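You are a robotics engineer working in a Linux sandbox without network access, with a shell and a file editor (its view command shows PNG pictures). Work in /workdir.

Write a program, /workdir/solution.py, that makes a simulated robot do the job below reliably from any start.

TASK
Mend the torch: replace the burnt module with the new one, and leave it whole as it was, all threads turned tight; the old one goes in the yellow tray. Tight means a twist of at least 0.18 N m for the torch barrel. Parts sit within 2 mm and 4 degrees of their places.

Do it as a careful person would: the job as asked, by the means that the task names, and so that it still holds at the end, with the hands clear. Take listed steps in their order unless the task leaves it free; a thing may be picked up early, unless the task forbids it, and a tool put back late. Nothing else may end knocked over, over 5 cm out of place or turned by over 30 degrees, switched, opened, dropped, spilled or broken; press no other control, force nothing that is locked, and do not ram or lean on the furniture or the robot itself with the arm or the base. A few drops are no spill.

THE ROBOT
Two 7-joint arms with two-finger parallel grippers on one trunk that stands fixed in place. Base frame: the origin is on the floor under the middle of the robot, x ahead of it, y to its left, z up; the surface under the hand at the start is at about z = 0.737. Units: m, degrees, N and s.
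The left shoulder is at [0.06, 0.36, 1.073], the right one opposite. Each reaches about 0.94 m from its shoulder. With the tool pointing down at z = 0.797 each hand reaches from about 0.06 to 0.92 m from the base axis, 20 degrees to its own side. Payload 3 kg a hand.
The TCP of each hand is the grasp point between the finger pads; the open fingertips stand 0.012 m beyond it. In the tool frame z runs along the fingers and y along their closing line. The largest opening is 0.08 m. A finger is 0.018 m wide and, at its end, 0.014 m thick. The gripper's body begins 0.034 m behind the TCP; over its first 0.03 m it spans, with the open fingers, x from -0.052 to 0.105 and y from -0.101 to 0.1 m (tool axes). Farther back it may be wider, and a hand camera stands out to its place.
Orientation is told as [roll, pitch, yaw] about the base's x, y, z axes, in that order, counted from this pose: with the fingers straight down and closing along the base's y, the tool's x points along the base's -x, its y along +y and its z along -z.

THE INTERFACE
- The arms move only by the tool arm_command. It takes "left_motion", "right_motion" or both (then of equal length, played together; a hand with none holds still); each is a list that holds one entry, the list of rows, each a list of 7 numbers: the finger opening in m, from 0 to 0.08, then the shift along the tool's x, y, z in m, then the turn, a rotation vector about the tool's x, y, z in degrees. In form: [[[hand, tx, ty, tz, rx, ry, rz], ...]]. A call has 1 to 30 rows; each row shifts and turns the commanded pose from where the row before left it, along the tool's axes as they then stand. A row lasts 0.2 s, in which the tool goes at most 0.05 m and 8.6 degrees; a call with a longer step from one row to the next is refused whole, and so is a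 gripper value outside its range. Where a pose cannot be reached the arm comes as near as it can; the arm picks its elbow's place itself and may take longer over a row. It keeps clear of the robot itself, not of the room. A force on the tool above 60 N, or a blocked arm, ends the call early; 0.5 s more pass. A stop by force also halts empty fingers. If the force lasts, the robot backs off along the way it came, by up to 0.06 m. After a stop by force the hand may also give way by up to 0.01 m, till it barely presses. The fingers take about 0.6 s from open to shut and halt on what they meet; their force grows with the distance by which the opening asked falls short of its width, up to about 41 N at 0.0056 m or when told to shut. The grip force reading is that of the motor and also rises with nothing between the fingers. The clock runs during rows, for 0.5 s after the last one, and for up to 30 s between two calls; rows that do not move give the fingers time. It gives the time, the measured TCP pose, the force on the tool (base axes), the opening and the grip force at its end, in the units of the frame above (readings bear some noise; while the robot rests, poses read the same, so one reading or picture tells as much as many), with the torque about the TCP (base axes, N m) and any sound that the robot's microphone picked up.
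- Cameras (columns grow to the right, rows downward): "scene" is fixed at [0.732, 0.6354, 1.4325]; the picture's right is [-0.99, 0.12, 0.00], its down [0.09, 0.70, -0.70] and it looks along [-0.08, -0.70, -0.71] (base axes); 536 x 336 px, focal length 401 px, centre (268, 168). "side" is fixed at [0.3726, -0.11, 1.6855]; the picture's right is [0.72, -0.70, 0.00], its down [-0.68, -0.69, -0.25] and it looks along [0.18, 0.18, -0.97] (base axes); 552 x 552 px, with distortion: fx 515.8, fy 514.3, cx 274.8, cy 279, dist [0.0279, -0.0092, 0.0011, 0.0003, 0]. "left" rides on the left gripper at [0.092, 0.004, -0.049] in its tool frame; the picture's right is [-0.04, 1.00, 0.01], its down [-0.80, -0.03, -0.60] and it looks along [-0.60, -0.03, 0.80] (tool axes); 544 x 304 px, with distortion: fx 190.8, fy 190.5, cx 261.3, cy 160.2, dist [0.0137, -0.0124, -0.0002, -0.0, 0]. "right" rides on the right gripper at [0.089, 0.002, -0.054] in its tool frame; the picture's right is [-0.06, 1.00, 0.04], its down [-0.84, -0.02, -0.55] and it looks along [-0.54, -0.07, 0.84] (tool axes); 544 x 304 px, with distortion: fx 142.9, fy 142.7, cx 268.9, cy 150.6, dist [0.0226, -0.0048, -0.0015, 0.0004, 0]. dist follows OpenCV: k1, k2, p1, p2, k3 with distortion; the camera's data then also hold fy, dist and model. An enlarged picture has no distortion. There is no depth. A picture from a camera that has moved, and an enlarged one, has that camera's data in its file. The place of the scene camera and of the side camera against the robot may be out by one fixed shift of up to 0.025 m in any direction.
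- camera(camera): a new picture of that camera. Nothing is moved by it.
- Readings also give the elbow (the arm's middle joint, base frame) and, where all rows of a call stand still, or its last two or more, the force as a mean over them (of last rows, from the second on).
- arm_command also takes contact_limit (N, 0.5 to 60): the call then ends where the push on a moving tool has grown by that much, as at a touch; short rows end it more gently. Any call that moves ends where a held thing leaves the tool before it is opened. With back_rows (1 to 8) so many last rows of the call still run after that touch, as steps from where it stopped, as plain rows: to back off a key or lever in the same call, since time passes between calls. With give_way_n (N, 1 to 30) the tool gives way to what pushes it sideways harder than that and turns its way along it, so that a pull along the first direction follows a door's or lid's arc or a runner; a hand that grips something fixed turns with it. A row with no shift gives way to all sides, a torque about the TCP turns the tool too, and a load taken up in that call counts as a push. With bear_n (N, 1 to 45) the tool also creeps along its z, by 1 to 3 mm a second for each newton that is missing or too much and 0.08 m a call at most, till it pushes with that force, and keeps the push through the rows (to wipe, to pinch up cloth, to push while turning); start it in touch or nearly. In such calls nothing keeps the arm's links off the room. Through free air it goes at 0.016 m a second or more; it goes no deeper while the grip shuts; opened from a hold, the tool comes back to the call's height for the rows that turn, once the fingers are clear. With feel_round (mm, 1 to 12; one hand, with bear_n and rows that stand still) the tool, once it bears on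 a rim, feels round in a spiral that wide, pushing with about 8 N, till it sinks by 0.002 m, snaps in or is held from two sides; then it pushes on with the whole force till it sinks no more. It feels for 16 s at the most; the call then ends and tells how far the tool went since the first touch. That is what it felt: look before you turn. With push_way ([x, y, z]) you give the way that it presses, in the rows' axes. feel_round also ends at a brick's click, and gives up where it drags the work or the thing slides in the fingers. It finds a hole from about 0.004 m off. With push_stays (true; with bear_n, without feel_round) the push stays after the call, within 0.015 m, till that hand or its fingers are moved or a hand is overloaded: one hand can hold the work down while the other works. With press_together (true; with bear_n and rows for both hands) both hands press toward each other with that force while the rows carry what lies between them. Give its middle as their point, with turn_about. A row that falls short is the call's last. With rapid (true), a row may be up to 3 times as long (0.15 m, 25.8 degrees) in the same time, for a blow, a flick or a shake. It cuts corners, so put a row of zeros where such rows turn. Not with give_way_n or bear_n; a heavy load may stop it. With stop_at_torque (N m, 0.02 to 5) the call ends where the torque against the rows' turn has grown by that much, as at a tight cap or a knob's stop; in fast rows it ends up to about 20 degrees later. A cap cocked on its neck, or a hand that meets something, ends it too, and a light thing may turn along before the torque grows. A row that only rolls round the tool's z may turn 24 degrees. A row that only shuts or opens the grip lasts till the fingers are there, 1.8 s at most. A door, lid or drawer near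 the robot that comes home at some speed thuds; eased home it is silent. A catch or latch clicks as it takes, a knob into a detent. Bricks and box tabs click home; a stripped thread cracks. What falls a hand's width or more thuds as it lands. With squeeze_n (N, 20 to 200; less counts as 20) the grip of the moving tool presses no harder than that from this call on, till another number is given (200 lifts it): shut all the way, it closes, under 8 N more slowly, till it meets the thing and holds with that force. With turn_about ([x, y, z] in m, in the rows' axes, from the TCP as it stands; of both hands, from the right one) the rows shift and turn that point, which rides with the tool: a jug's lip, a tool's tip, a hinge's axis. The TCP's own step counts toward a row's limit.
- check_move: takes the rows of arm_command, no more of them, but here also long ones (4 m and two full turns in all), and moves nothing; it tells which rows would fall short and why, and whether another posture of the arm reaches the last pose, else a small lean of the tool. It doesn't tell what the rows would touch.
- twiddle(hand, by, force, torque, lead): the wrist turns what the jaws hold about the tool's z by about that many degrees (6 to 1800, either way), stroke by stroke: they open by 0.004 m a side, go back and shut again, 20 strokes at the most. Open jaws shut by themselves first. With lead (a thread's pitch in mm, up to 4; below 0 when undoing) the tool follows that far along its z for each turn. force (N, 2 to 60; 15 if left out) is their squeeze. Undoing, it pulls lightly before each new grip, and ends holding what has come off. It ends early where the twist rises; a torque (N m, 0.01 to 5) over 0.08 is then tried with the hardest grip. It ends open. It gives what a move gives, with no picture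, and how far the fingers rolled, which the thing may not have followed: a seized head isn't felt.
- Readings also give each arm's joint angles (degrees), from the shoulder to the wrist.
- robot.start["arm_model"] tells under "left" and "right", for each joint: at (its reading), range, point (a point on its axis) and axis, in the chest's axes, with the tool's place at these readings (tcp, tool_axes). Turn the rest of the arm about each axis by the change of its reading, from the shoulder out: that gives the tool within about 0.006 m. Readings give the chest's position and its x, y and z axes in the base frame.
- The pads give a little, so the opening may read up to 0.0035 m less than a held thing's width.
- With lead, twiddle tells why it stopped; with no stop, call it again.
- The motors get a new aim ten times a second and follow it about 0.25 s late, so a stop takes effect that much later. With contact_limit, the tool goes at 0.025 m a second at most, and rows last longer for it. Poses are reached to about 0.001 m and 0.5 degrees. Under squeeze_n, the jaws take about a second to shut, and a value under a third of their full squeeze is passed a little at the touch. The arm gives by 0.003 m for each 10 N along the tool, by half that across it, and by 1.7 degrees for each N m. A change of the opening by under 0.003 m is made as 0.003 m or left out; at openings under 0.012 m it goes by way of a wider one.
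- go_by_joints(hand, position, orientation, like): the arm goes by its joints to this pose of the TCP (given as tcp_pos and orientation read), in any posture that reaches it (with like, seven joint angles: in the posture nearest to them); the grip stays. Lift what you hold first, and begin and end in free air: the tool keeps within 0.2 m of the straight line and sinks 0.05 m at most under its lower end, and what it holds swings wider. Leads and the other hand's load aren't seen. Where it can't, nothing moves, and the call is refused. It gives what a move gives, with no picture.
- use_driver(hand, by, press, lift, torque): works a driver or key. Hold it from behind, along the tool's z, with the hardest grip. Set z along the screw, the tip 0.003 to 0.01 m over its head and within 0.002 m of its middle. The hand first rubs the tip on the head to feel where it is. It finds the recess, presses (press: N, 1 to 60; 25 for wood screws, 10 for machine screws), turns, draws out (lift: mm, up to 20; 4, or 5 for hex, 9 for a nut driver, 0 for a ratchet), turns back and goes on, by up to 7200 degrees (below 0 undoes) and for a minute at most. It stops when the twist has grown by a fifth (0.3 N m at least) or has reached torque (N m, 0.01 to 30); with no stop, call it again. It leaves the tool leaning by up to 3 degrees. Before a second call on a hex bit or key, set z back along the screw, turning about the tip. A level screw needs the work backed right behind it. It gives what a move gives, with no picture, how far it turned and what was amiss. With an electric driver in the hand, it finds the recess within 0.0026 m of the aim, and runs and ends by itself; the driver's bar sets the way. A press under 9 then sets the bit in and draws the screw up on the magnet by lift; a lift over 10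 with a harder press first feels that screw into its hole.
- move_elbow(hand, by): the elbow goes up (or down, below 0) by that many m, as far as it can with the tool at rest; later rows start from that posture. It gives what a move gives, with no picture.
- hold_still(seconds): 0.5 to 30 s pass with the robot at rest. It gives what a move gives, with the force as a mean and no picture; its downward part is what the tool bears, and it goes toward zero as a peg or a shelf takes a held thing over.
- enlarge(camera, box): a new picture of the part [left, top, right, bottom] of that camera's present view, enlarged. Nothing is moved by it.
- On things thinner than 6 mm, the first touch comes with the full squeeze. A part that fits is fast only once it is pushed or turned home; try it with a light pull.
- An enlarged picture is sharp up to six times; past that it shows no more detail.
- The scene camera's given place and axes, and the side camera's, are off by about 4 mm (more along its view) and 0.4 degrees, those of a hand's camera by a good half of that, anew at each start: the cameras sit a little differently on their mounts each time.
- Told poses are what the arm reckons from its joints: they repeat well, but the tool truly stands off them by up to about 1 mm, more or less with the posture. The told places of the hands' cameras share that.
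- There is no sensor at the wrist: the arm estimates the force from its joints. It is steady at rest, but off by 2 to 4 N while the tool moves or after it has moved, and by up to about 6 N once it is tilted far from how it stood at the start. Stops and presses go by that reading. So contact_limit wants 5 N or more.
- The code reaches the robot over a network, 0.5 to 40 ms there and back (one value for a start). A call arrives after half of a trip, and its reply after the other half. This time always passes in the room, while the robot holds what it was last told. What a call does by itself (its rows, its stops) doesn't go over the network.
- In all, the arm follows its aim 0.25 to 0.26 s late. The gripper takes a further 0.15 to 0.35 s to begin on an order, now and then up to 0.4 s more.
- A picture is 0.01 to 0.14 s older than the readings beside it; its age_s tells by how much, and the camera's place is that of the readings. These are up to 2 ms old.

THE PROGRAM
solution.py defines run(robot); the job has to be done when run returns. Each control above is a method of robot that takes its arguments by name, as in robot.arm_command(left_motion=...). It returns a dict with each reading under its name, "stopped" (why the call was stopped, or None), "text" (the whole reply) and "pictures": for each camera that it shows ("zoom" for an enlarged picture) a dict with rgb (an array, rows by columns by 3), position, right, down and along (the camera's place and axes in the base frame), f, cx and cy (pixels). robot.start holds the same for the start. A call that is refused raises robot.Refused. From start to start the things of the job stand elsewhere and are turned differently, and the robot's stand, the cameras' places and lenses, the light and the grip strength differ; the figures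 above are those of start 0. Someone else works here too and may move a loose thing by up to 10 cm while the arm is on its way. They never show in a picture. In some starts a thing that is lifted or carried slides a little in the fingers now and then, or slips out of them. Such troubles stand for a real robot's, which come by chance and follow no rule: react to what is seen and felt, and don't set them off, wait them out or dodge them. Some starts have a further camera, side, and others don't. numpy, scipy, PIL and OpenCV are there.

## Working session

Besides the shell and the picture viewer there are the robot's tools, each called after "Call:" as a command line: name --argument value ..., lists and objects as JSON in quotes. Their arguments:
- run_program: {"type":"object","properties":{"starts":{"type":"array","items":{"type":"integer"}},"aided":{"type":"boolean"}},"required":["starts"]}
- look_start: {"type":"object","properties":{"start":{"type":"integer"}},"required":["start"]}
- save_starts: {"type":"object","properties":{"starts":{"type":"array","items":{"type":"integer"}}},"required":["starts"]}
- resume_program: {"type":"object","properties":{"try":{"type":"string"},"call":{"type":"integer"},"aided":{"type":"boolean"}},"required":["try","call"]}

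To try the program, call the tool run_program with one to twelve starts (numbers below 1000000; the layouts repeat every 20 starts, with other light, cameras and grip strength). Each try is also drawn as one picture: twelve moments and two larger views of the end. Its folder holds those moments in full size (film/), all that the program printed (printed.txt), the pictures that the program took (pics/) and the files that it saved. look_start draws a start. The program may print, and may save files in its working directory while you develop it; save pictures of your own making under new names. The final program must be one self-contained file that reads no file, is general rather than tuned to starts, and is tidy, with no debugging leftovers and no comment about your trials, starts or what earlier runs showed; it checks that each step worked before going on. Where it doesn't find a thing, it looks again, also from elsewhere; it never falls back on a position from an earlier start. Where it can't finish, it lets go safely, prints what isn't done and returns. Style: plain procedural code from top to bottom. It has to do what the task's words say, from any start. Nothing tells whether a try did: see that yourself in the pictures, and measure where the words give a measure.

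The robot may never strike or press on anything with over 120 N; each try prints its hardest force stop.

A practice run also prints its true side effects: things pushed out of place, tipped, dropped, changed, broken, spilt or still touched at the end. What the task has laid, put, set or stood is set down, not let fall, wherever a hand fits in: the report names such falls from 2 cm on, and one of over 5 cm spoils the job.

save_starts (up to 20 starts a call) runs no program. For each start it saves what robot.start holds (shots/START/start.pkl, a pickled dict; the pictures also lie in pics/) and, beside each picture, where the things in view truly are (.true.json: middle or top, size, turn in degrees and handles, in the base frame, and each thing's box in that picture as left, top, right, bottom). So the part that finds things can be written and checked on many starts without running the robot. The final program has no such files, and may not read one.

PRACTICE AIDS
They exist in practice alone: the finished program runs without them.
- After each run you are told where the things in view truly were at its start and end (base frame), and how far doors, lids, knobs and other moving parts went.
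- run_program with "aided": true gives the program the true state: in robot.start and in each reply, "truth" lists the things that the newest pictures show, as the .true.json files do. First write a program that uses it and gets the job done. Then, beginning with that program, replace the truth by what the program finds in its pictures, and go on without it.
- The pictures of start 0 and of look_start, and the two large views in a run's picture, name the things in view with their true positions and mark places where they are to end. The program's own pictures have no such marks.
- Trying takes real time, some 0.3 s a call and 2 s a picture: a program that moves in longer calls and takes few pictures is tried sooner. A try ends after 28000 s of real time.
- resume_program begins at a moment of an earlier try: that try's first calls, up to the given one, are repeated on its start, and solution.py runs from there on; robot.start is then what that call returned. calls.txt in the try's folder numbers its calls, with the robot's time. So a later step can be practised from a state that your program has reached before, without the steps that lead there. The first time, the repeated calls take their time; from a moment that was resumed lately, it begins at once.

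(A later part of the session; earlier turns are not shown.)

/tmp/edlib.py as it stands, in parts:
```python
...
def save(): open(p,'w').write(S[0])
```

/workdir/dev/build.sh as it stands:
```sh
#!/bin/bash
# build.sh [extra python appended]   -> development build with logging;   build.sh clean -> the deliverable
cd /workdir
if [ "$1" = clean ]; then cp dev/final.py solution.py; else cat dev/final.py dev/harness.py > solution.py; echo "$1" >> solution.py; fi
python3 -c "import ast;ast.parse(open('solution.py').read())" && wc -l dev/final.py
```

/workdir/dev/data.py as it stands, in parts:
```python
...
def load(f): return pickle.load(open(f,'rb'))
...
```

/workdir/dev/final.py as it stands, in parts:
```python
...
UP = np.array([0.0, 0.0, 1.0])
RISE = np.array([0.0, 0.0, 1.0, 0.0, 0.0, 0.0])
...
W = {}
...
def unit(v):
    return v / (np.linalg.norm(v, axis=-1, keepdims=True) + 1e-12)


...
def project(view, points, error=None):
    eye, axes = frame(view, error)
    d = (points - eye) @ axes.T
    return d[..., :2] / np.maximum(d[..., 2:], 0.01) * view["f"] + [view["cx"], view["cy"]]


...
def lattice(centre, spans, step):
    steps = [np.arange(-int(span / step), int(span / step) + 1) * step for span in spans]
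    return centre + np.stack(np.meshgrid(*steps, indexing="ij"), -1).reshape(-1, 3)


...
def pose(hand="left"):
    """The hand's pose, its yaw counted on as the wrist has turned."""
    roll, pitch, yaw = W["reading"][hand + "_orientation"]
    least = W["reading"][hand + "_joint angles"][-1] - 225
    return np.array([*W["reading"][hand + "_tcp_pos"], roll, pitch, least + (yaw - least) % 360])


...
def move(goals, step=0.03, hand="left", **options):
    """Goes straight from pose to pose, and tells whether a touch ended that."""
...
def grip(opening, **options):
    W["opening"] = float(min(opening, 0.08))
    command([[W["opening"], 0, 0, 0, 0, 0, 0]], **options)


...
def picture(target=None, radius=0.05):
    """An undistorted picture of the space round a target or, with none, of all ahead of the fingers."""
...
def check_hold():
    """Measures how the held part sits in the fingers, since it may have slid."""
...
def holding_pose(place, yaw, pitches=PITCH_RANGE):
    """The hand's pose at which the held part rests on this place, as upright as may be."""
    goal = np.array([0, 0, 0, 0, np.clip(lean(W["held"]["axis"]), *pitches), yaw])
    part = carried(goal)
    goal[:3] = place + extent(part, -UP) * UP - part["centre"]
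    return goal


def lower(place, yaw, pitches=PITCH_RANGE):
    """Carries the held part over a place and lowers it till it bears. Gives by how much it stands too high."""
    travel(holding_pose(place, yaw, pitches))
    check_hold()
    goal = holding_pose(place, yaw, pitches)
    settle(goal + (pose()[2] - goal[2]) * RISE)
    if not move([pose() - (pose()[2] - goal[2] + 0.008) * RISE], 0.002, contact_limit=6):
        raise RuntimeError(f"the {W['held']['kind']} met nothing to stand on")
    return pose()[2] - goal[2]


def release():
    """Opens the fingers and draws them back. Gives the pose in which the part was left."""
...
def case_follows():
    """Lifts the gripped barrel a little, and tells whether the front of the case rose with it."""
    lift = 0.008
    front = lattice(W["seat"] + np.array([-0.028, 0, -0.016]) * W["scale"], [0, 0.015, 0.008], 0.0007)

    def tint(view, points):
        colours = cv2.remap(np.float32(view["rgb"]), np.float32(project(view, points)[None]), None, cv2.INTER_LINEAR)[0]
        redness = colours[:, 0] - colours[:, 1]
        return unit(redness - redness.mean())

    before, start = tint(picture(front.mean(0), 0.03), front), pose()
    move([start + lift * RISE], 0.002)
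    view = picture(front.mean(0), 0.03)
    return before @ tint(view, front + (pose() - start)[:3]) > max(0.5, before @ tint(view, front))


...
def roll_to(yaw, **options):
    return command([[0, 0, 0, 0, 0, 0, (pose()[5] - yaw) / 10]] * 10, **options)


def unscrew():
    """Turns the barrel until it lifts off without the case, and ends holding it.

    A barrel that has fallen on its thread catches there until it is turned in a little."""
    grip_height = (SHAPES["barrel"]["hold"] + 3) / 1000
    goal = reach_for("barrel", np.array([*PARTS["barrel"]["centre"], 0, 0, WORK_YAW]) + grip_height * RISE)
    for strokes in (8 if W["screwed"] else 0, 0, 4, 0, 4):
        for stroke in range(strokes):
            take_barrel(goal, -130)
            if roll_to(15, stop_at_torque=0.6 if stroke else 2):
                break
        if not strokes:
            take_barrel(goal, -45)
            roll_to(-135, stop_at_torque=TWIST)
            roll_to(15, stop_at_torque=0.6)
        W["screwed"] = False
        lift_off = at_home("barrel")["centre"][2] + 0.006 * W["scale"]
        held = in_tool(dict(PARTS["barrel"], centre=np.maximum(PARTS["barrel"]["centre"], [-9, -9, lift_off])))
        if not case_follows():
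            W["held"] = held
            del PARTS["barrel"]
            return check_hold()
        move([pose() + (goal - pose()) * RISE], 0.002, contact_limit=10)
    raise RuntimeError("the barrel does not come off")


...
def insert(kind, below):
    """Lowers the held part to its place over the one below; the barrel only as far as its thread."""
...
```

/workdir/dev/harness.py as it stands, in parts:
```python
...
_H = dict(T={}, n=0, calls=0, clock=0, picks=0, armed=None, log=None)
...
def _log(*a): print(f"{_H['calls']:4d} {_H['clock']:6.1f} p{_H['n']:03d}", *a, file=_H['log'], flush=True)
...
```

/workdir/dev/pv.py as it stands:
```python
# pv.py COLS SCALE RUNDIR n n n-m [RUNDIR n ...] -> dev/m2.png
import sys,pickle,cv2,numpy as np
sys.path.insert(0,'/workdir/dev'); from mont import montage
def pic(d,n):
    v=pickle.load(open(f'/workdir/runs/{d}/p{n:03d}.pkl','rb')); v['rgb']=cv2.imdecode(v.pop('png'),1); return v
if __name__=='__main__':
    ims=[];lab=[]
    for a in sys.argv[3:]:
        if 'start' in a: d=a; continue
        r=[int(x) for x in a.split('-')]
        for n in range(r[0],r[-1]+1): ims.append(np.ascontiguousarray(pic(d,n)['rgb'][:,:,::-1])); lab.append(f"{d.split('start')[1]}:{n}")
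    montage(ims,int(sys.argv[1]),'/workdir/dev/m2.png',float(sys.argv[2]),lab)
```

```bash
cd /workdir; python3 - <<'E'
import pickle
for n in range(28,34):
    z=pickle.load(open(f'/workdir/runs/041_start73/p{n:03d}.pkl','rb'))
    print(n, [(k,z['truth'][k]['centre'], z['truth'][k].get('tilt'), z['truth'][k].get('yaw')) for k in ('torch case','torch barrel')], [round(float(x),4) for x in z['pose']])
E
python3 dev/pv.py 2 1 041_start73 28-31; grep -h "gauge_torch\|case_follows" runs/0{33,37,40,41}_start*/log.txt | awk '/gauge/{printf "\n%s ", $6} /case_f/{printf "%s ", $5}' | sort | tr '\n' ';'
```

```text
28 [('torch case', [0.44, 0.042, 0.779], 0, -95.0), ('torch barrel', [0.44, 0.042, 0.827], 0, -95.0)] [0.4402, 0.0417, 0.8435, 0.1, -0.1, -20.2]
29 [('torch case', [0.441, 0.042, 0.779], 0, -95.0), ('torch barrel', [0.44, 0.042, 0.833], 0, -15.0)] [0.4404, 0.0418, 0.844, -0.1, 0.0, 15.0]
30 [('torch case', [0.441, 0.042, 0.779], 0, -95.0), ('torch barrel', [0.44, 0.042, 0.841], 0, -15.0)] [0.4405, 0.0418, 0.8524, -0.2, -0.1, 14.9]
31 [('torch case', [0.441, 0.042, 0.779], 0, -95.0), ('torch barrel', [0.44, 0.042, 0.841], 0, -15.0)] [0.4405, 0.0418, 0.8524, -0.2, -0.1, 14.9]
32 [('torch case', [0.319, 0.059, 0.777], 90, -105.0), ('torch barrel', [0.267, 0.073, 0.777], 90, -105.0)] [0.47, 0.0609, 1.0573, 0.1, 5.1, -130.4]
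33 [('torch case', [0.319, 0.059, 0.777], 90, -105.0), ('torch barrel', [0.267, 0.073, 0.777], 90, -105.0)] [0.4697, 0.2811, 1.0577, 0.0, 5.2, -114.9]
;0.930 False ;0.931 False ;0.931 False ;0.931 False False ;0.932 False ;0.932 False ;0.932 False ;0.933 False ;0.934 False ;0.935 True False ;0.941 False ;0.942 False ;0.965 False ;0.966 False ;0.972 False ;0.975 False ;0.991 False ;0.992 False ;0.994 False ;1.012 True False ;1.014 True False ;1.015 True False ;1.017 True False ;1.018 True False ;1.027 False ;1.030 False ;1.031 False ;1.035 False ;1.047 True True False ;1.048 True True False ;1.049 True False ;1.050 True False ;1.058 False ;1.059 False ;1.072 False ;1.072 False ;1.075 False ;1.077 False ;
```

View /workdir/dev/m2.png

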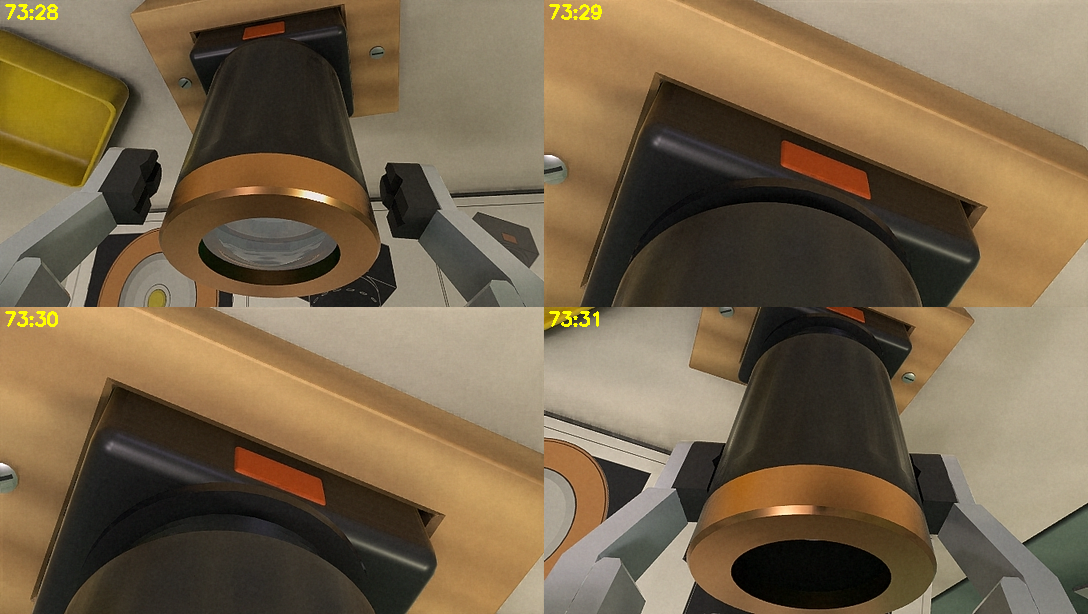

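```bash
cd /workdir; cat dev/resume.py; sed -n '135,148p' runs/041_start73/calls.txt | tr '\n' ';'; dev/build.sh "$(python3 dev/resume.py 041_start73 31 'picture(W["seat"]+0.03*UP,0.09); print(1,pose(),[(k,_H["T"][k]["centre"],_H["T"][k].get("tilt")) for k in ("torch case","torch barrel","torch lens")], W["reading"]["left_wrist_force"], W["reading"]["left_grip_width"], end="\n")')"; tail -12 solution.py
```

```text
# resume.py RUNDIR PIC 'python statements' -> extra code that restores W from that picture
import sys, pickle, numpy as np
z = pickle.load(open(f'/workdir/runs/{sys.argv[1]}/p{int(sys.argv[2]):03d}.pkl','rb'))
np.set_printoptions(precision=8)
print(f'''
from numpy import array
_ready = make_ready
def make_ready(robot):
    robot.start = dict(robot.start, **robot.camera(camera="left"))
    robot.start.setdefault("arm_model", dict(left=dict(point=[[0.06, 0.36, 0]])))
    _ready(robot)
    W.update({z['W']!r}); W.update(screwed=False)
    {sys.argv[3]}
''')
135 177.1 s enlarge;136 177.1 s enlarge;137 177.9 s check_move;138 177.9 s check_move;139 180.2 s arm_command;140 182.5 s arm_command;141 183.2 s arm_command;142 183.8 s check_move;143 183.8 s check_move;144 184.9 s arm_command;145 185.9 s arm_command;146 187.1 s arm_command;147 188.4 s arm_command;148 190.3 s arm_command;1124 dev/final.py
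        except Exception: _log('Traceback', _tb.format_exc()); raise
    return _attempt(logged, *arguments)

from numpy import array
_ready = make_ready
def make_ready(robot):
    robot.start = dict(robot.start, **robot.camera(camera="left"))
    robot.start.setdefault("arm_model", dict(left=dict(point=[[0.06, 0.36, 0]])))
    _ready(robot)
    W.update({'scale': np.float64(1.072415129107279), 'mount_error': array([-0.00204654,  0.00034505, -0.00087126,  0.00231741,  0.00218358,
        0.00019934]), 'seat': array([0.44037438, 0.04208802, 0.79565946]), 'table': np.float64(0.747335273103588), 'held': {'kind': 'barrel', 'centre': array([-0.00029903,  0.00032005,  0.01123443]), 'axis': array([-0.00101661, -0.00299837, -0.99999499]), 'support': np.float64(0.9086086095406127)}, 'tray': {'centre': array([ 0.445, -0.125]), 'yaw': 42, 'support': np.float64(0.8872059436886262)}}); W.update(screwed=False)
    picture(W["seat"]+0.03*UP,0.09); print(1,pose(),[(k,_H["T"][k]["centre"],_H["T"][k].get("tilt")) for k in ("torch case","torch barrel","torch lens")], W["reading"]["left_wrist_force"], W["reading"]["left_grip_width"], end="\n")
```

Call:
resume_program --try "runs/041_start73" --call 139 --aided true

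```text
start 73: the program ran to its end; ended at 2158 s after 1126 calls; force stops 0; side effects: hl case tipped; hl case was pushed out of place; picture: runs/042_start73/film.png
truly, at the start (base frame, m): new module middle [0.316, -0.109, 0.762], turned 145.0 degrees; torch reflector middle [0.44, 0.042, 0.831], turned -95.0 degrees; torch lens middle [0.44, 0.042, 0.849], turned -95.0 degrees; torch barrel middle [0.44, 0.042, 0.827], turned -95.0 degrees; burnt module middle [0.44, 0.042, 0.811], turned -95.0 degrees; yellow tray top [0.442, -0.125, 0.751], turned 131.0 degrees; leaflet middle [0.697, 0.0, 0.88], turned -100.0 degrees; torch case middle [0.44, 0.042, 0.779], turned -95.0 degrees; red lock peg middle [0.399, 0.411, 0.769], turned -95.0 degrees; flat brown box right lid wing middle [0.495, -0.442, 0.749], turned to 0.0 degrees (shut 90.0, open 0.0); flat brown box lid flap middle [0.395, -0.342, 0.749], turned to 0.0 degrees (shut 90.0, open 0.0); yellow tray middle [0.442, -0.125, 0.759], turned 131.0 degrees; flat brown box lid middle [0.387, -0.435, 0.749], turned to 0.0 degrees (shut 90.0, open 0.0); flat brown box right back ear middle [0.495, -0.544, 0.749], turned to 0.0 degrees (shut 90.0, open 0.0); thick black wire middle [0.408, 0.525, 0.778], turned -95.0 degrees
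truly, at the end (base frame, m): new module middle [0.316, -0.109, 0.762], turned 145.0 degrees; torch reflector middle [0.28, 0.127, 0.774], turned -130.0 degrees; torch lens middle [0.265, 0.138, 0.773], turned -130.0 degrees; torch barrel middle [0.283, 0.124, 0.777], turned -129.0 degrees; burnt module middle [0.298, 0.112, 0.774], turned -132.0 degrees; yellow tray top [0.442, -0.125, 0.751], turned 131.0 degrees; leaflet middle [0.697, 0.0, 0.88], turned -100.0 degrees; torch case middle [0.324, 0.09, 0.777], turned -129.0 degrees; yellow tray middle [0.442, -0.125, 0.759], turned 131.0 degrees; flat brown box back wall middle [0.378, -0.533, 0.749], turned to -0.0 degrees (shut 90.0, open 0.0); flat brown box middle [0.369, -0.636, 0.749], turned -5.0 degrees; flat brown box left back ear middle [0.26, -0.523, 0.749], turned to 0.0 degrees (shut 90.0, open 0.0); flat brown box left side middle [0.251, -0.625, 0.749], turned to 0.0 degrees (shut 90.0, open 0.0); flat brown box lid middle [0.387, -0.435, 0.749], turned to 0.0 degrees (shut 90.0, open 0.0); flat brown box right back ear middle [0.495, -0.544, 0.749], turned to 0.0 degrees (shut 90.0, open 0.0); flat brown box right side middle [0.486, -0.646, 0.749], turned to 0.0 degrees (shut 90.0, open 0.0)
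truly, parts that move: flat brown box right lid wing turns from 90 (shut) to 0 (open) degrees: 0 at the start, 0 to 0 on the way, 0 at the end; flat brown box lid flap turns from 90 (shut) to 0 (open) degrees: 0 at the start, 0 to 0 on the way, 0 at the end; flat brown box lid turns from 90 (shut) to 0 (open) degrees: 0 at the start, 0 to 0 on the way, 0 at the end; flat brown box right back ear turns from 90 (shut) to 0 (open) degrees: 0 at the start, 0 to 0 on the way, 0 at the end; flat brown box back wall turns from 90 (shut) to 0 (open) degrees: -0 at the start, -0 to -0 on the way, -0 at the end; flat brown box left back ear turns from 90 (shut) to 0 (open) degrees: 0 at the start, 0 to 0 on the way, 0 at the end; flat brown box left side turns from 90 (shut) to 0 (open) degrees: 0 at the start, 0 to 0 on the way, 0 at the end; flat brown box right side turns from 90 (shut) to 0 (open) degrees: 0 at the start, 0 to 0 on the way, 0 at the end
1 [ 0.4405  0.0421  0.9185 -0.2    -0.1    14.8   ] [('torch case', [0.441, 0.043, 0.833], 0), ('torch barrel', [0.441, 0.043, 0.886], 0), ('torch lens', [0.441, 0.042, 0.903], 0)] [-0.4, 0.8, -5.2] 0.0591
Trouble: the lens was not found
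Trouble: the lens was not found
Trouble: the lens was not found
Trouble: the lens was not found
Trouble: the lens was not found
Trouble: the lens was not found
Trouble: the lens was not found
Trouble: the lens was not found
Trouble: the lens was not found
Trouble: the lens was not found
Not done: the torch is not closed tight over the new module.
Not done: the new module was not seen in its place.
Not done: the reflector was not seen in its place.
Not done: the lens was not seen in its place.
Not done: the burnt module was not seen in the tray.
```

```bash
cd /workdir; python3 - <<'E'
import sys
sys.path.insert(0,'/workdir/dev'); from edlib import *
rep('''    """Lifts the gripped barrel a little, and tells whether the front of the case rose with it."""
    lift = 0.008
''','''    """Lifts the gripped barrel bit by bit, and tells as soon as the front of the case rises with it.

    The lift goes on till a barrel that slid back on to its thread would be out of the fingers."""
''',1)
rep('''    before, start = tint(picture(front.mean(0), 0.03), front), pose()
    move([start + lift * RISE], 0.002)
    view = picture(front.mean(0), 0.03)
    return before @ tint(view, front + (pose() - start)[:3]) > max(0.5, before @ tint(view, front))
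''','''    before = tint(picture(front.mean(0), 0.03), front)
    for _ in range(4):
        move([pose() + 0.009 * RISE], 0.002)
        view = picture(front.mean(0), 0.03)
        matches = [before @ tint(view, front + mm / 1000 * UP) for mm in range(14)]
        if max(matches[4:]) > max(0.5, *matches[:4]):
            return True
    return False
''',1)
rep('''            if roll_to(15, stop_at_torque=0.6 if stroke else 2):
                break
''','''            if roll_to(15, stop_at_torque=2 if W["screwed"] and not stroke else 0.6):
                break
''',1)
rep('''        raise RuntimeError(f"the {W['held']['kind']} met nothing to stand on")
    return pose()[2] - goal[2]
''','''        raise RuntimeError(f"the {W['held']['kind']} met nothing to stand on")
    if pose()[2] - goal[2] > 0.008:
        check_hold()
    return pose()[2] - holding_pose(place, yaw, goal[[4, 4]])[2]
''',1)
save()
E
cat > dev/t_case.py <<'E'
import sys, glob, pickle, re, cv2, numpy as np
sys.path.insert(0,'/workdir/dev')
import final as F
def load(d,n):
    z=pickle.load(open(f'{d}/p{n:03d}.pkl','rb')); z['rgb']=cv2.imdecode(z['png'],1); return z
def tint(view, points):
    c = cv2.remap(np.float32(view["rgb"]), np.float32(F.project(view, points)[None]), None, cv2.INTER_LINEAR)[0]
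    r = c[:, 0] - c[:, 1]
    return F.unit(r - r.mean())
out=[]
for d in sorted(sum([glob.glob(f'/workdir/runs/{r}_start*') for r in sys.argv[1:]],[])):
    for l in open(d+'/log.txt'):
        if 'case_follows' in l:
            n=int(l.split()[2][1:]); a,b=load(d,n-1),load(d,n); F.W.update(a['W']); W=F.W
            front = F.lattice(W["seat"] + np.array([-0.028, 0, -0.016]) * W["scale"], [0, 0.015, 0.008], 0.0007)
            m=[tint(a,front)@tint(b,front+mm/1000*F.UP) for mm in range(14)]
            out.append(f"{d[-2:]}{l.split()[4][0]} {np.argmax(m)} {max(m[:4]):.2f}/{max(m[4:]):.2f}")
print('; '.join(out))
E
python3 dev/t_case.py 033 037 040 041
```

```text
43F 0 1.00/0.45; 45F 0 0.98/0.55; 46F 0 0.98/0.42; 46F 0 0.99/0.41; 47T 7 0.71/0.98; 47F 2 0.99/0.82; 48F 1 0.98/0.52; 49F 0 1.00/0.56; 50T 6 0.73/0.94; 50T 5 0.84/0.99; 50F 0 0.99/0.43; 51F 0 1.00/0.62; 52F 0 1.00/0.47; 53F 0 1.00/0.64; 54F 0 0.99/0.63; 55F 0 0.98/0.46; 56F 0 0.97/0.43; 57T 6 0.82/0.96; 57F 0 1.00/0.51; 58F 0 0.98/0.48; 59F 1 0.99/0.52; 60F 0 0.95/0.34; 61T 6 0.82/0.98; 61F 0 1.00/0.51; 56F 0 1.00/0.42; 57T 6 0.77/0.96; 57F 0 1.00/0.56; 61T 6 0.84/0.98; 61F 0 1.00/0.51; 62F 1 0.99/0.64; 63F 0 0.97/0.53; 64T 5 0.90/0.97; 64F 0 1.00/0.54; 65F 0 0.99/0.49; 66F 0 0.98/0.44; 67T 6 0.83/0.96; 67F 0 0.98/0.52; 68F 0 0.99/0.57; 69F 0 1.00/0.41; 70T 5 0.83/0.94; 70T 7 0.68/0.95; 70F 0 1.00/0.50; 71F 0 0.99/0.64; 72F 0 0.96/0.31; 73F 0 0.99/0.58; 74F 1 0.99/0.59; 75F 0 0.99/0.49; 76F 0 0.97/0.43; 77T 5 0.84/0.97; 77F 0 1.00/0.52; 78F 0 1.00/0.50
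```

```bash
cd /workdir; cat > dev/p_recatch.py <<'E'
_cf, _mv = case_follows, move
_S = dict(n=0, on=False, done=False)
def case_follows():
    _S.update(n=0, on=True); r = _cf(); _S['on'] = False; return r
def move(goals, *a, **k):
    r = _mv(goals, *a, **k)
    if _S['on'] and not _S['done']:
        _S['n'] += 1
        if _S['n'] == 2 + _H['rng'] % 2:
            _S['done'] = True; grip(W['reading']['left_grip_width'] + 0.006); grip(0); _log('STAGED slide at stage', _S['n'], W['reading']['left_grip_width'])
    return r
E
dev/build.sh "$(cat dev/p_recatch.py)"
```

```text
1131 dev/final.py
```

Call:
run_program --starts '[73,70,72,75]' --aided true

```text
start 73: the program ran to its end; ended at 518 s after 337 calls; force stops 0; side effects: none; picture: runs/043_start73/film.png
truly, at the start (base frame, m): new module middle [0.316, -0.109, 0.762], turned 145.0 degrees; torch reflector middle [0.44, 0.042, 0.831], turned -95.0 degrees; torch lens middle [0.44, 0.042, 0.849], turned -95.0 degrees; torch barrel middle [0.44, 0.042, 0.827], turned -95.0 degrees; burnt module middle [0.44, 0.042, 0.811], turned -95.0 degrees; yellow tray top [0.442, -0.125, 0.751], turned 131.0 degrees; leaflet middle [0.697, 0.0, 0.88], turned -100.0 degrees; torch case middle [0.44, 0.042, 0.779], turned -95.0 degrees; red lock peg middle [0.399, 0.411, 0.769], turned -95.0 degrees; flat brown box right lid wing middle [0.495, -0.442, 0.749], turned to 0.0 degrees (shut 90.0, open 0.0); flat brown box lid flap middle [0.395, -0.342, 0.749], turned to 0.0 degrees (shut 90.0, open 0.0); yellow tray middle [0.442, -0.125, 0.759], turned 131.0 degrees; flat brown box lid middle [0.387, -0.435, 0.749], turned to 0.0 degrees (shut 90.0, open 0.0); flat brown box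 right back ear middle [0.495, -0.544, 0.749], turned to 0.0 degrees (shut 90.0, open 0.0); thick black wire middle [0.408, 0.525, 0.778], turned -95.0 degrees
truly, at the end (base frame, m): new module middle [0.44, 0.043, 0.811], turned 145.0 degrees; torch reflector middle [0.44, 0.043, 0.831], turned -66.0 degrees; torch lens middle [0.44, 0.043, 0.849], turned -66.0 degrees; torch barrel middle [0.44, 0.043, 0.827], turned 76.0 degrees; burnt module middle [0.445, -0.125, 0.766], turned -32.0 degrees; yellow tray top [0.442, -0.125, 0.751], turned 131.0 degrees; torch case middle [0.44, 0.043, 0.779], turned -95.0 degrees; leaflet middle [0.697, 0.0, 0.88], turned -100.0 degrees; flat brown box back wall middle [0.378, -0.533, 0.749], turned to -0.0 degrees (shut 90.0, open 0.0); yellow tray middle [0.442, -0.125, 0.759], turned 131.0 degrees; flat brown box middle [0.369, -0.636, 0.749], turned -5.0 degrees; flat brown box left back ear middle [0.26, -0.523, 0.749], turned to 0.0 degrees (shut 90.0, open 0.0); flat brown box left side middle [0.251, -0.625, 0.749], turned to 0.0 degrees (shut 90.0, open 0.0); flat brown box lid middle [0.387, -0.435, 0.749], turned to 0.0 degrees (shut 90.0, open 0.0); flat brown box right back ear middle [0.495, -0.544, 0.749], turned to 0.0 degrees (shut 90.0, open 0.0); flat brown box right side middle [0.486, -0.646, 0.749], turned to 0.0 degrees (shut 90.0, open 0.0)
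truly, parts that move: flat brown box right lid wing turns from 90 (shut) to 0 (open) degrees: 0 at the start, 0 to 0 on the way, 0 at the end; flat brown box lid flap turns from 90 (shut) to 0 (open) degrees: 0 at the start, 0 to 0 on the way, 0 at the end; flat brown box lid turns from 90 (shut) to 0 (open) degrees: 0 at the start, 0 to 0 on the way, 0 at the end; flat brown box right back ear turns from 90 (shut) to 0 (open) degrees: 0 at the start, 0 to 0 on the way, 0 at the end; flat brown box back wall turns from 90 (shut) to 0 (open) degrees: -0 at the start, -0 to -0 on the way, -0 at the end; flat brown box left back ear turns from 90 (shut) to 0 (open) degrees: 0 at the start, 0 to 0 on the way, 0 at the end; flat brown box left side turns from 90 (shut) to 0 (open) degrees: 0 at the start, 0 to 0 on the way, 0 at the end; flat brown box right side turns from 90 (shut) to 0 (open) degrees: 0 at the start, 0 to 0 on the way, 0 at the end
The torch is mended and the burnt module is in the tray.

start 70: the program ran to its end; ended at 589 s after 367 calls; force stops 0; side effects: none; picture: runs/043_start70/film.png
truly, at the start (base frame, m): new module middle [0.567, 0.014, 0.754], turned -46.0 degrees; torch reflector middle [0.505, 0.154, 0.821], turned -84.0 degrees; torch lens middle [0.505, 0.154, 0.839], turned -84.0 degrees; torch barrel middle [0.505, 0.154, 0.816], turned -84.0 degrees; burnt module middle [0.505, 0.154, 0.801], turned -84.0 degrees; yellow tray top [0.403, 0.05, 0.743], turned 27.0 degrees; tumbler middle [0.475, 0.347, 0.785], turned -75.0 degrees; tea jar middle [0.576, -0.152, 0.79], turned -15.0 degrees; torch case middle [0.505, 0.154, 0.77], turned -84.0 degrees; wire middle [0.391, 0.54, 0.825], turned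 to -0.0 degrees (shut 0.0, open 80.0); wire middle [0.391, 0.54, 0.802], turned to 0.0 degrees (shut 0.0, open 80.0); yellow tray middle [0.403, 0.05, 0.75], turned 27.0 degrees; wire middle [0.389, 0.566, 0.825], turned to -0.0 degrees (shut 0.0, open 80.0); red lock peg middle [0.392, 0.513, 0.759], turned -84.0 degrees; wire middle [0.388, 0.566, 0.802], turned to 0.0 degrees (shut 0.0, open 80.0); thick yellow wire middle [0.39, 0.54, 0.767], turned -84.0 degrees
truly, at the end (base frame, m): new module middle [0.505, 0.154, 0.801], turned -90.0 degrees; torch reflector middle [0.504, 0.154, 0.821], turned -57.0 degrees; torch lens middle [0.504, 0.154, 0.839], turned -58.0 degrees; torch barrel middle [0.505, 0.153, 0.816], turned 76.0 degrees; burnt module middle [0.4, 0.049, 0.758], turned 36.0 degrees; yellow tray top [0.403, 0.05, 0.743], turned 27.0 degrees; torch case middle [0.505, 0.153, 0.77], turned -84.0 degrees; leaflet middle [0.737, 0.077, 0.872], turned -76.0 degrees; yellow tray middle [0.403, 0.05, 0.75], turned 27.0 degrees; tumbler middle [0.475, 0.347, 0.785], turned -75.0 degrees; flat brown box left side middle [0.448, -0.537, 0.74], turned to 0.0 degrees (shut 90.0, open 0.0); flat brown box left front ear middle [0.46, -0.642, 0.74], turned to -0.0 degrees (shut 90.0, open 0.0); flat brown box left back ear middle [0.438, -0.435, 0.74], turned to 0.0 degrees (shut 90.0, open 0.0); tea jar middle [0.576, -0.152, 0.79], turned -15.0 degrees; flat brown box middle [0.566, -0.525, 0.74], turned 6.0 degrees; flat brown box front wall middle [0.577, -0.628, 0.74], turned to -0.0 degrees (shut 90.0, open 0.0)
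truly, parts that move: wire turns from 0 (shut) to 80 (open) degrees: -0 at the start, -0 to -0 on the way, -0 at the end; wire turns from 0 (shut) to 80 (open) degrees: 0 at the start, 0 to 0 on the way, 0 at the end; wire turns from 0 (shut) to 80 (open) degrees: -0 at the start, -0 to -0 on the way, -0 at the end; wire turns from 0 (shut) to 80 (open) degrees: 0 at the start, 0 to 0 on the way, 0 at the end; wire turns from 0 (shut) to 80 (open) degrees: -0 at the start, -0 to -0 on the way, -0 at the end; wire turns from 0 (shut) to 80 (open) degrees: 0 at the start, 0 to 0 on the way, 0 at the end; flat brown box left side turns from 90 (shut) to 0 (open) degrees: 0 at the start, 0 to 0 on the way, 0 at the end; flat brown box left front ear turns from 90 (shut) to 0 (open) degrees: -0 at the start, -0 to -0 on the way, -0 at the end
The torch is mended and the burnt module is in the tray.

start 72: the program ran to its end; ended at 543 s after 333 calls; force stops 0; side effects: none; picture: runs/043_start72/film.png
truly, at the start (base frame, m): new module middle [0.288, 0.059, 0.745], turned 120.0 degrees; torch reflector middle [0.445, 0.007, 0.805], turned -90.0 degrees; torch lens middle [0.445, 0.007, 0.821], turned -90.0 degrees; torch barrel middle [0.445, 0.007, 0.801], turned -90.0 degrees; yellow tray top [0.492, -0.102, 0.736], turned -175.0 degrees; wire middle [0.371, 0.401, 0.822], turned to -0.0 degrees (shut 0.0, open 80.0); yellow tray middle [0.492, -0.102, 0.744], turned -175.0 degrees; leaflet middle [0.675, -0.016, 0.865], turned -93.0 degrees; wire middle [0.371, 0.428, 0.822], turned to -0.0 degrees (shut 0.0, open 80.0); wire middle [0.37, 0.401, 0.799], turned to -0.0 degrees (shut 0.0, open 80.0); wire middle [0.371, 0.456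, 0.822], turned to -0.0 degrees (shut 0.0, open 80.0); red lock peg middle [0.369, 0.373, 0.753], turned -90.0 degrees; torch case middle [0.445, 0.007, 0.76], turned -90.0 degrees; thick yellow wire middle [0.369, 0.401, 0.762], turned -90.0 degrees; wire middle [0.371, 0.483, 0.822], turned to -0.0 degrees (shut 0.0, open 80.0); flat brown box lid flap middle [0.436, -0.38, 0.734], turned to 0.0 degrees (shut 90.0, open 0.0)
truly, at the end (base frame, m): new module middle [0.445, 0.007, 0.787], turned 124.0 degrees; torch reflector middle [0.445, 0.007, 0.805], turned -86.0 degrees; torch lens middle [0.445, 0.007, 0.821], turned -89.0 degrees; torch barrel middle [0.445, 0.007, 0.801], turned 48.0 degrees; burnt module middle [0.496, -0.104, 0.75], turned -159.0 degrees; yellow tray top [0.492, -0.102, 0.736], turned -175.0 degrees; torch case middle [0.445, 0.007, 0.76], turned -89.0 degrees; leaflet middle [0.675, -0.016, 0.865], turned -93.0 degrees; yellow tray middle [0.492, -0.102, 0.744], turned -175.0 degrees; flat brown box left back ear middle [0.319, -0.572, 0.734], turned to 0.0 degrees (shut 90.0, open 0.0); flat brown box back wall middle [0.437, -0.571, 0.734], turned to -0.0 degrees (shut 90.0, open 0.0); flat brown box left lid wing middle [0.328, -0.471, 0.734], turned to 0.0 degrees (shut 90.0, open 0.0); flat brown box lid middle [0.436, -0.473, 0.734], turned to 0.0 degrees (shut 90.0, open 0.0); flat brown box left side middle [0.319, -0.675, 0.734], turned to 0.0 degrees (shut 90.0, open 0.0); flat brown box middle [0.437, -0.675, 0.734], turned 0.0 degrees; flat brown box right back ear middle [0.555, -0.572, 0.734], turned to 0.0 degrees (shut 90.0, open 0.0)
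truly, parts that move: wire turns from 0 (shut) to 80 (open) degrees: -0 at the start, -0 to -0 on the way, -0 at the end; wire turns from 0 (shut) to 80 (open) degrees: -0 at the start, -0 to -0 on the way, -0 at the end; wire turns from 0 (shut) to 80 (open) degrees: -0 at the start, -0 to -0 on the way, -0 at the end; wire turns from 0 (shut) to 80 (open) degrees: -0 at the start, -0 to -0 on the way, -0 at the end; wire turns from 0 (shut) to 80 (open) degrees: -0 at the start, -0 to -0 on the way, -0 at the end; flat brown box lid flap turns from 90 (shut) to 0 (open) degrees: 0 at the start, 0 to 0 on the way, 0 at the end; wire turns from 0 (shut) to 80 (open) degrees: -0 at the start, -0 to -0 on the way, -0 at the end; flat brown box back wall turns from 90 (shut) to 0 (open) degrees: -0 at the start, -0 to -0 on the way, -0 at the end
The torch is mended and the burnt module is in the tray.

start 75: the program ran to its end; ended at 605 s after 389 calls; force stops 0; side effects: none; picture: runs/043_start75/film.png
truly, at the start (base frame, m): new module middle [0.538, 0.248, 0.751], turned -160.0 degrees; torch reflector middle [0.51, 0.138, 0.81], turned -84.0 degrees; torch lens middle [0.51, 0.138, 0.826], turned -84.0 degrees; torch barrel middle [0.51, 0.138, 0.808], turned 171.0 degrees; yellow tray top [0.386, -0.057, 0.741], turned 99.0 degrees; leaflet middle [0.731, 0.093, 0.87], turned -81.0 degrees; flat brown box lid flap middle [0.541, -0.248, 0.739], turned to 0.0 degrees (shut 90.0, open 0.0); green tea tin middle [0.868, -0.231, 0.792], turned -62.0 degrees; torch case middle [0.51, 0.138, 0.765], turned -84.0 degrees; red lock peg middle [0.398, 0.496, 0.758], turned -84.0 degrees; flat brown box right lid wing middle [0.658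, -0.327, 0.739], turned to 0.0 degrees (shut 90.0, open 0.0); thick yellow wire middle [0.394, 0.523, 0.767], turned -84.0 degrees; flat brown box lid middle [0.551, -0.341, 0.739], turned to 0.0 degrees (shut 90.0, open 0.0); thick grey wire middle [0.391, 0.549, 0.767], turned -84.0 degrees; yellow tray middle [0.386, -0.057, 0.748], turned 99.0 degrees; thick orange wire middle [0.388, 0.576, 0.767], turned -84.0 degrees
truly, at the end (base frame, m): new module middle [0.51, 0.138, 0.793], turned 163.0 degrees; torch reflector middle [0.511, 0.138, 0.81], turned -96.0 degrees; torch lens middle [0.511, 0.138, 0.826], turned -95.0 degrees; torch barrel middle [0.51, 0.138, 0.806], turned -100.0 degrees; burnt module middle [0.389, -0.056, 0.754], turned -97.0 degrees; yellow tray top [0.386, -0.057, 0.741], turned 99.0 degrees; torch case middle [0.51, 0.138, 0.765], turned -83.0 degrees; leaflet middle [0.731, 0.093, 0.87], turned -81.0 degrees; flat brown box left side middle [0.454, -0.553, 0.739], turned to 0.0 degrees (shut 90.0, open 0.0); flat brown box left back ear middle [0.444, -0.451, 0.739], turned to 0.0 degrees (shut 90.0, open 0.0); flat brown box left front ear middle [0.465, -0.658, 0.739], turned to -0.0 degrees (shut 90.0, open 0.0); yellow tray middle [0.386, -0.057, 0.748], turned 99.0 degrees; flat brown box middle [0.572, -0.541, 0.739], turned 6.0 degrees; flat brown box left lid wing middle [0.443, -0.349, 0.739], turned to 0.0 degrees (shut 90.0, open 0.0); flat brown box back wall middle [0.561, -0.438, 0.739], turned to -0.0 degrees (shut 90.0, open 0.0); flat brown box front wall middle [0.582, -0.644, 0.739], turned to -0.0 degrees (shut 90.0, open 0.0)
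truly, parts that move: flat brown box lid flap turns from 90 (shut) to 0 (open) degrees: 0 at the start, 0 to 0 on the way, 0 at the end; flat brown box right lid wing turns from 90 (shut) to 0 (open) degrees: 0 at the start, 0 to 0 on the way, 0 at the end; flat brown box lid turns from 90 (shut) to 0 (open) degrees: 0 at the start, 0 to 0 on the way, 0 at the end; flat brown box left side turns from 90 (shut) to 0 (open) degrees: 0 at the start, 0 to 0 on the way, 0 at the end; flat brown box left back ear turns from 90 (shut) to 0 (open) degrees: 0 at the start, 0 to 0 on the way, 0 at the end; flat brown box left lid wing turns from 90 (shut) to 0 (open) degrees: 0 at the start, 0 to 0 on the way, 0 at the end; flat brown box back wall turns from 90 (shut) to 0 (open) degrees: -0 at the start, -0 to -0 on the way, -0 at the end; flat brown box front wall turns from 90 (shut) to 0 (open) degrees: -0 at the start, -0 to -0 on the way, -0 at the end
Trouble: the barrel has slipped
The torch is mended and the burnt module is in the tray.
```

```bash
cd /workdir; cp dev/final.py dev/final_v6.py; for s in 73 70 72 75; do echo == $s; grep "STAGED\|case_follows\|PRINT\|STOP" runs/043_start$s/log.txt | cut -c1-150; done
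cat > dev/t_case2.py <<'E'
import sys, glob, pickle, re, cv2, numpy as np
sys.path.insert(0,'/workdir/dev')
import final as F
def load(d,n):
    z=pickle.load(open(f'{d}/p{n:03d}.pkl','rb')); z['rgb']=cv2.imdecode(z['png'],1); return z
def tint(view, points):
    c = cv2.remap(np.float32(view["rgb"]), np.float32(F.project(view, points)[None]), None, cv2.INTER_LINEAR)[0]
    r = c[:, 0] - c[:, 1]
    return F.unit(r - r.mean())
for d in sorted(sum([glob.glob(f'/workdir/runs/{r}_start*') for r in sys.argv[1:]],[])):
    for l in open(d+'/log.txt'):
        if 'case_follows False' in l:
            n=int(l.split()[2][1:]); a=load(d,n-4); F.W.update(a['W']); W=F.W; out=[]
            front = F.lattice(W["seat"] + np.array([-0.028, 0, -0.016]) * W["scale"], [0, 0.015, 0.008], 0.0007)
            for k in range(n-3,n+1):
                b=load(d,k)
                m=[tint(a,front)@tint(b,front+mm/1000*F.UP) for mm in range(-4,14)]
                out.append(f"{np.argmax(m)-4} {max(m[4:8]):.2f}/{max(m[8:]):.2f}")
            print(d[-3:], '; '.join(out))
E
python3 dev/t_case2.py 043
```

```text
== 73
 142  178.3 p031 STAGED slide at stage 3 0.059
 145  179.8 p033 case_follows True 
 146  182.1 p033 STOP stopped in row 8 (left hand): the force on the tool changed by as much as w [0.4404, 0.0414, 0.8711] [-0.2, -0.1, 15.0] [0.1, 1.
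 162  201.6 p038 case_follows False 
 336  515.4 p082 PRINT The torch is mended and the burnt module is in the tray.
== 70
 139  175.1 p030 case_follows True 
 151  190.3 p032 case_follows True 
 179  239.3 p034 STAGED slide at stage 2 0.0578
 184  242.3 p037 case_follows False 
 366  586.6 p081 PRINT The torch is mended and the burnt module is in the tray.
== 72
 138  178.9 p031 STAGED slide at stage 3 0.0502
 141  180.5 p033 case_follows True 
 142  182.3 p033 STOP stopped in row 6 (left hand): the force on the tool changed by as much as w [0.4446, 0.0071, 0.8457] [-0.1, -0.1, 15.2] [-0.4, 0
 156  198.6 p038 case_follows False 
 332  540.3 p082 PRINT The torch is mended and the burnt module is in the tray.
== 75
 143  183.6 p031 STAGED slide at stage 3 0.0
 146  185.2 p033 case_follows False 
 147  185.2 p034 PRINT Trouble: the barrel has slipped
 214  261.7 p056 case_follows False 
 388  602.7 p100 PRINT The torch is mended and the burnt module is in the tray.
t70 1 0.98/0.73; 1 0.99/0.80; 0 0.98/0.66; 0 0.99/0.69
t72 0 0.99/0.41; 1 0.99/0.51; 0 0.98/0.49; 1 0.99/0.52
t73 0 0.97/0.56; 1 0.97/0.71; 1 0.96/0.71; 0 0.97/0.66
t75 0 0.98/0.43; 0 0.99/0.49; 0 0.98/0.50; 1 0.99/0.65
t75 0 1.00/0.48; 0 0.99/0.53; 1 0.99/0.59; 1 0.99/0.62
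```

```bash
cd /workdir; dev/build.sh
```

```text
1131 dev/final.py
```

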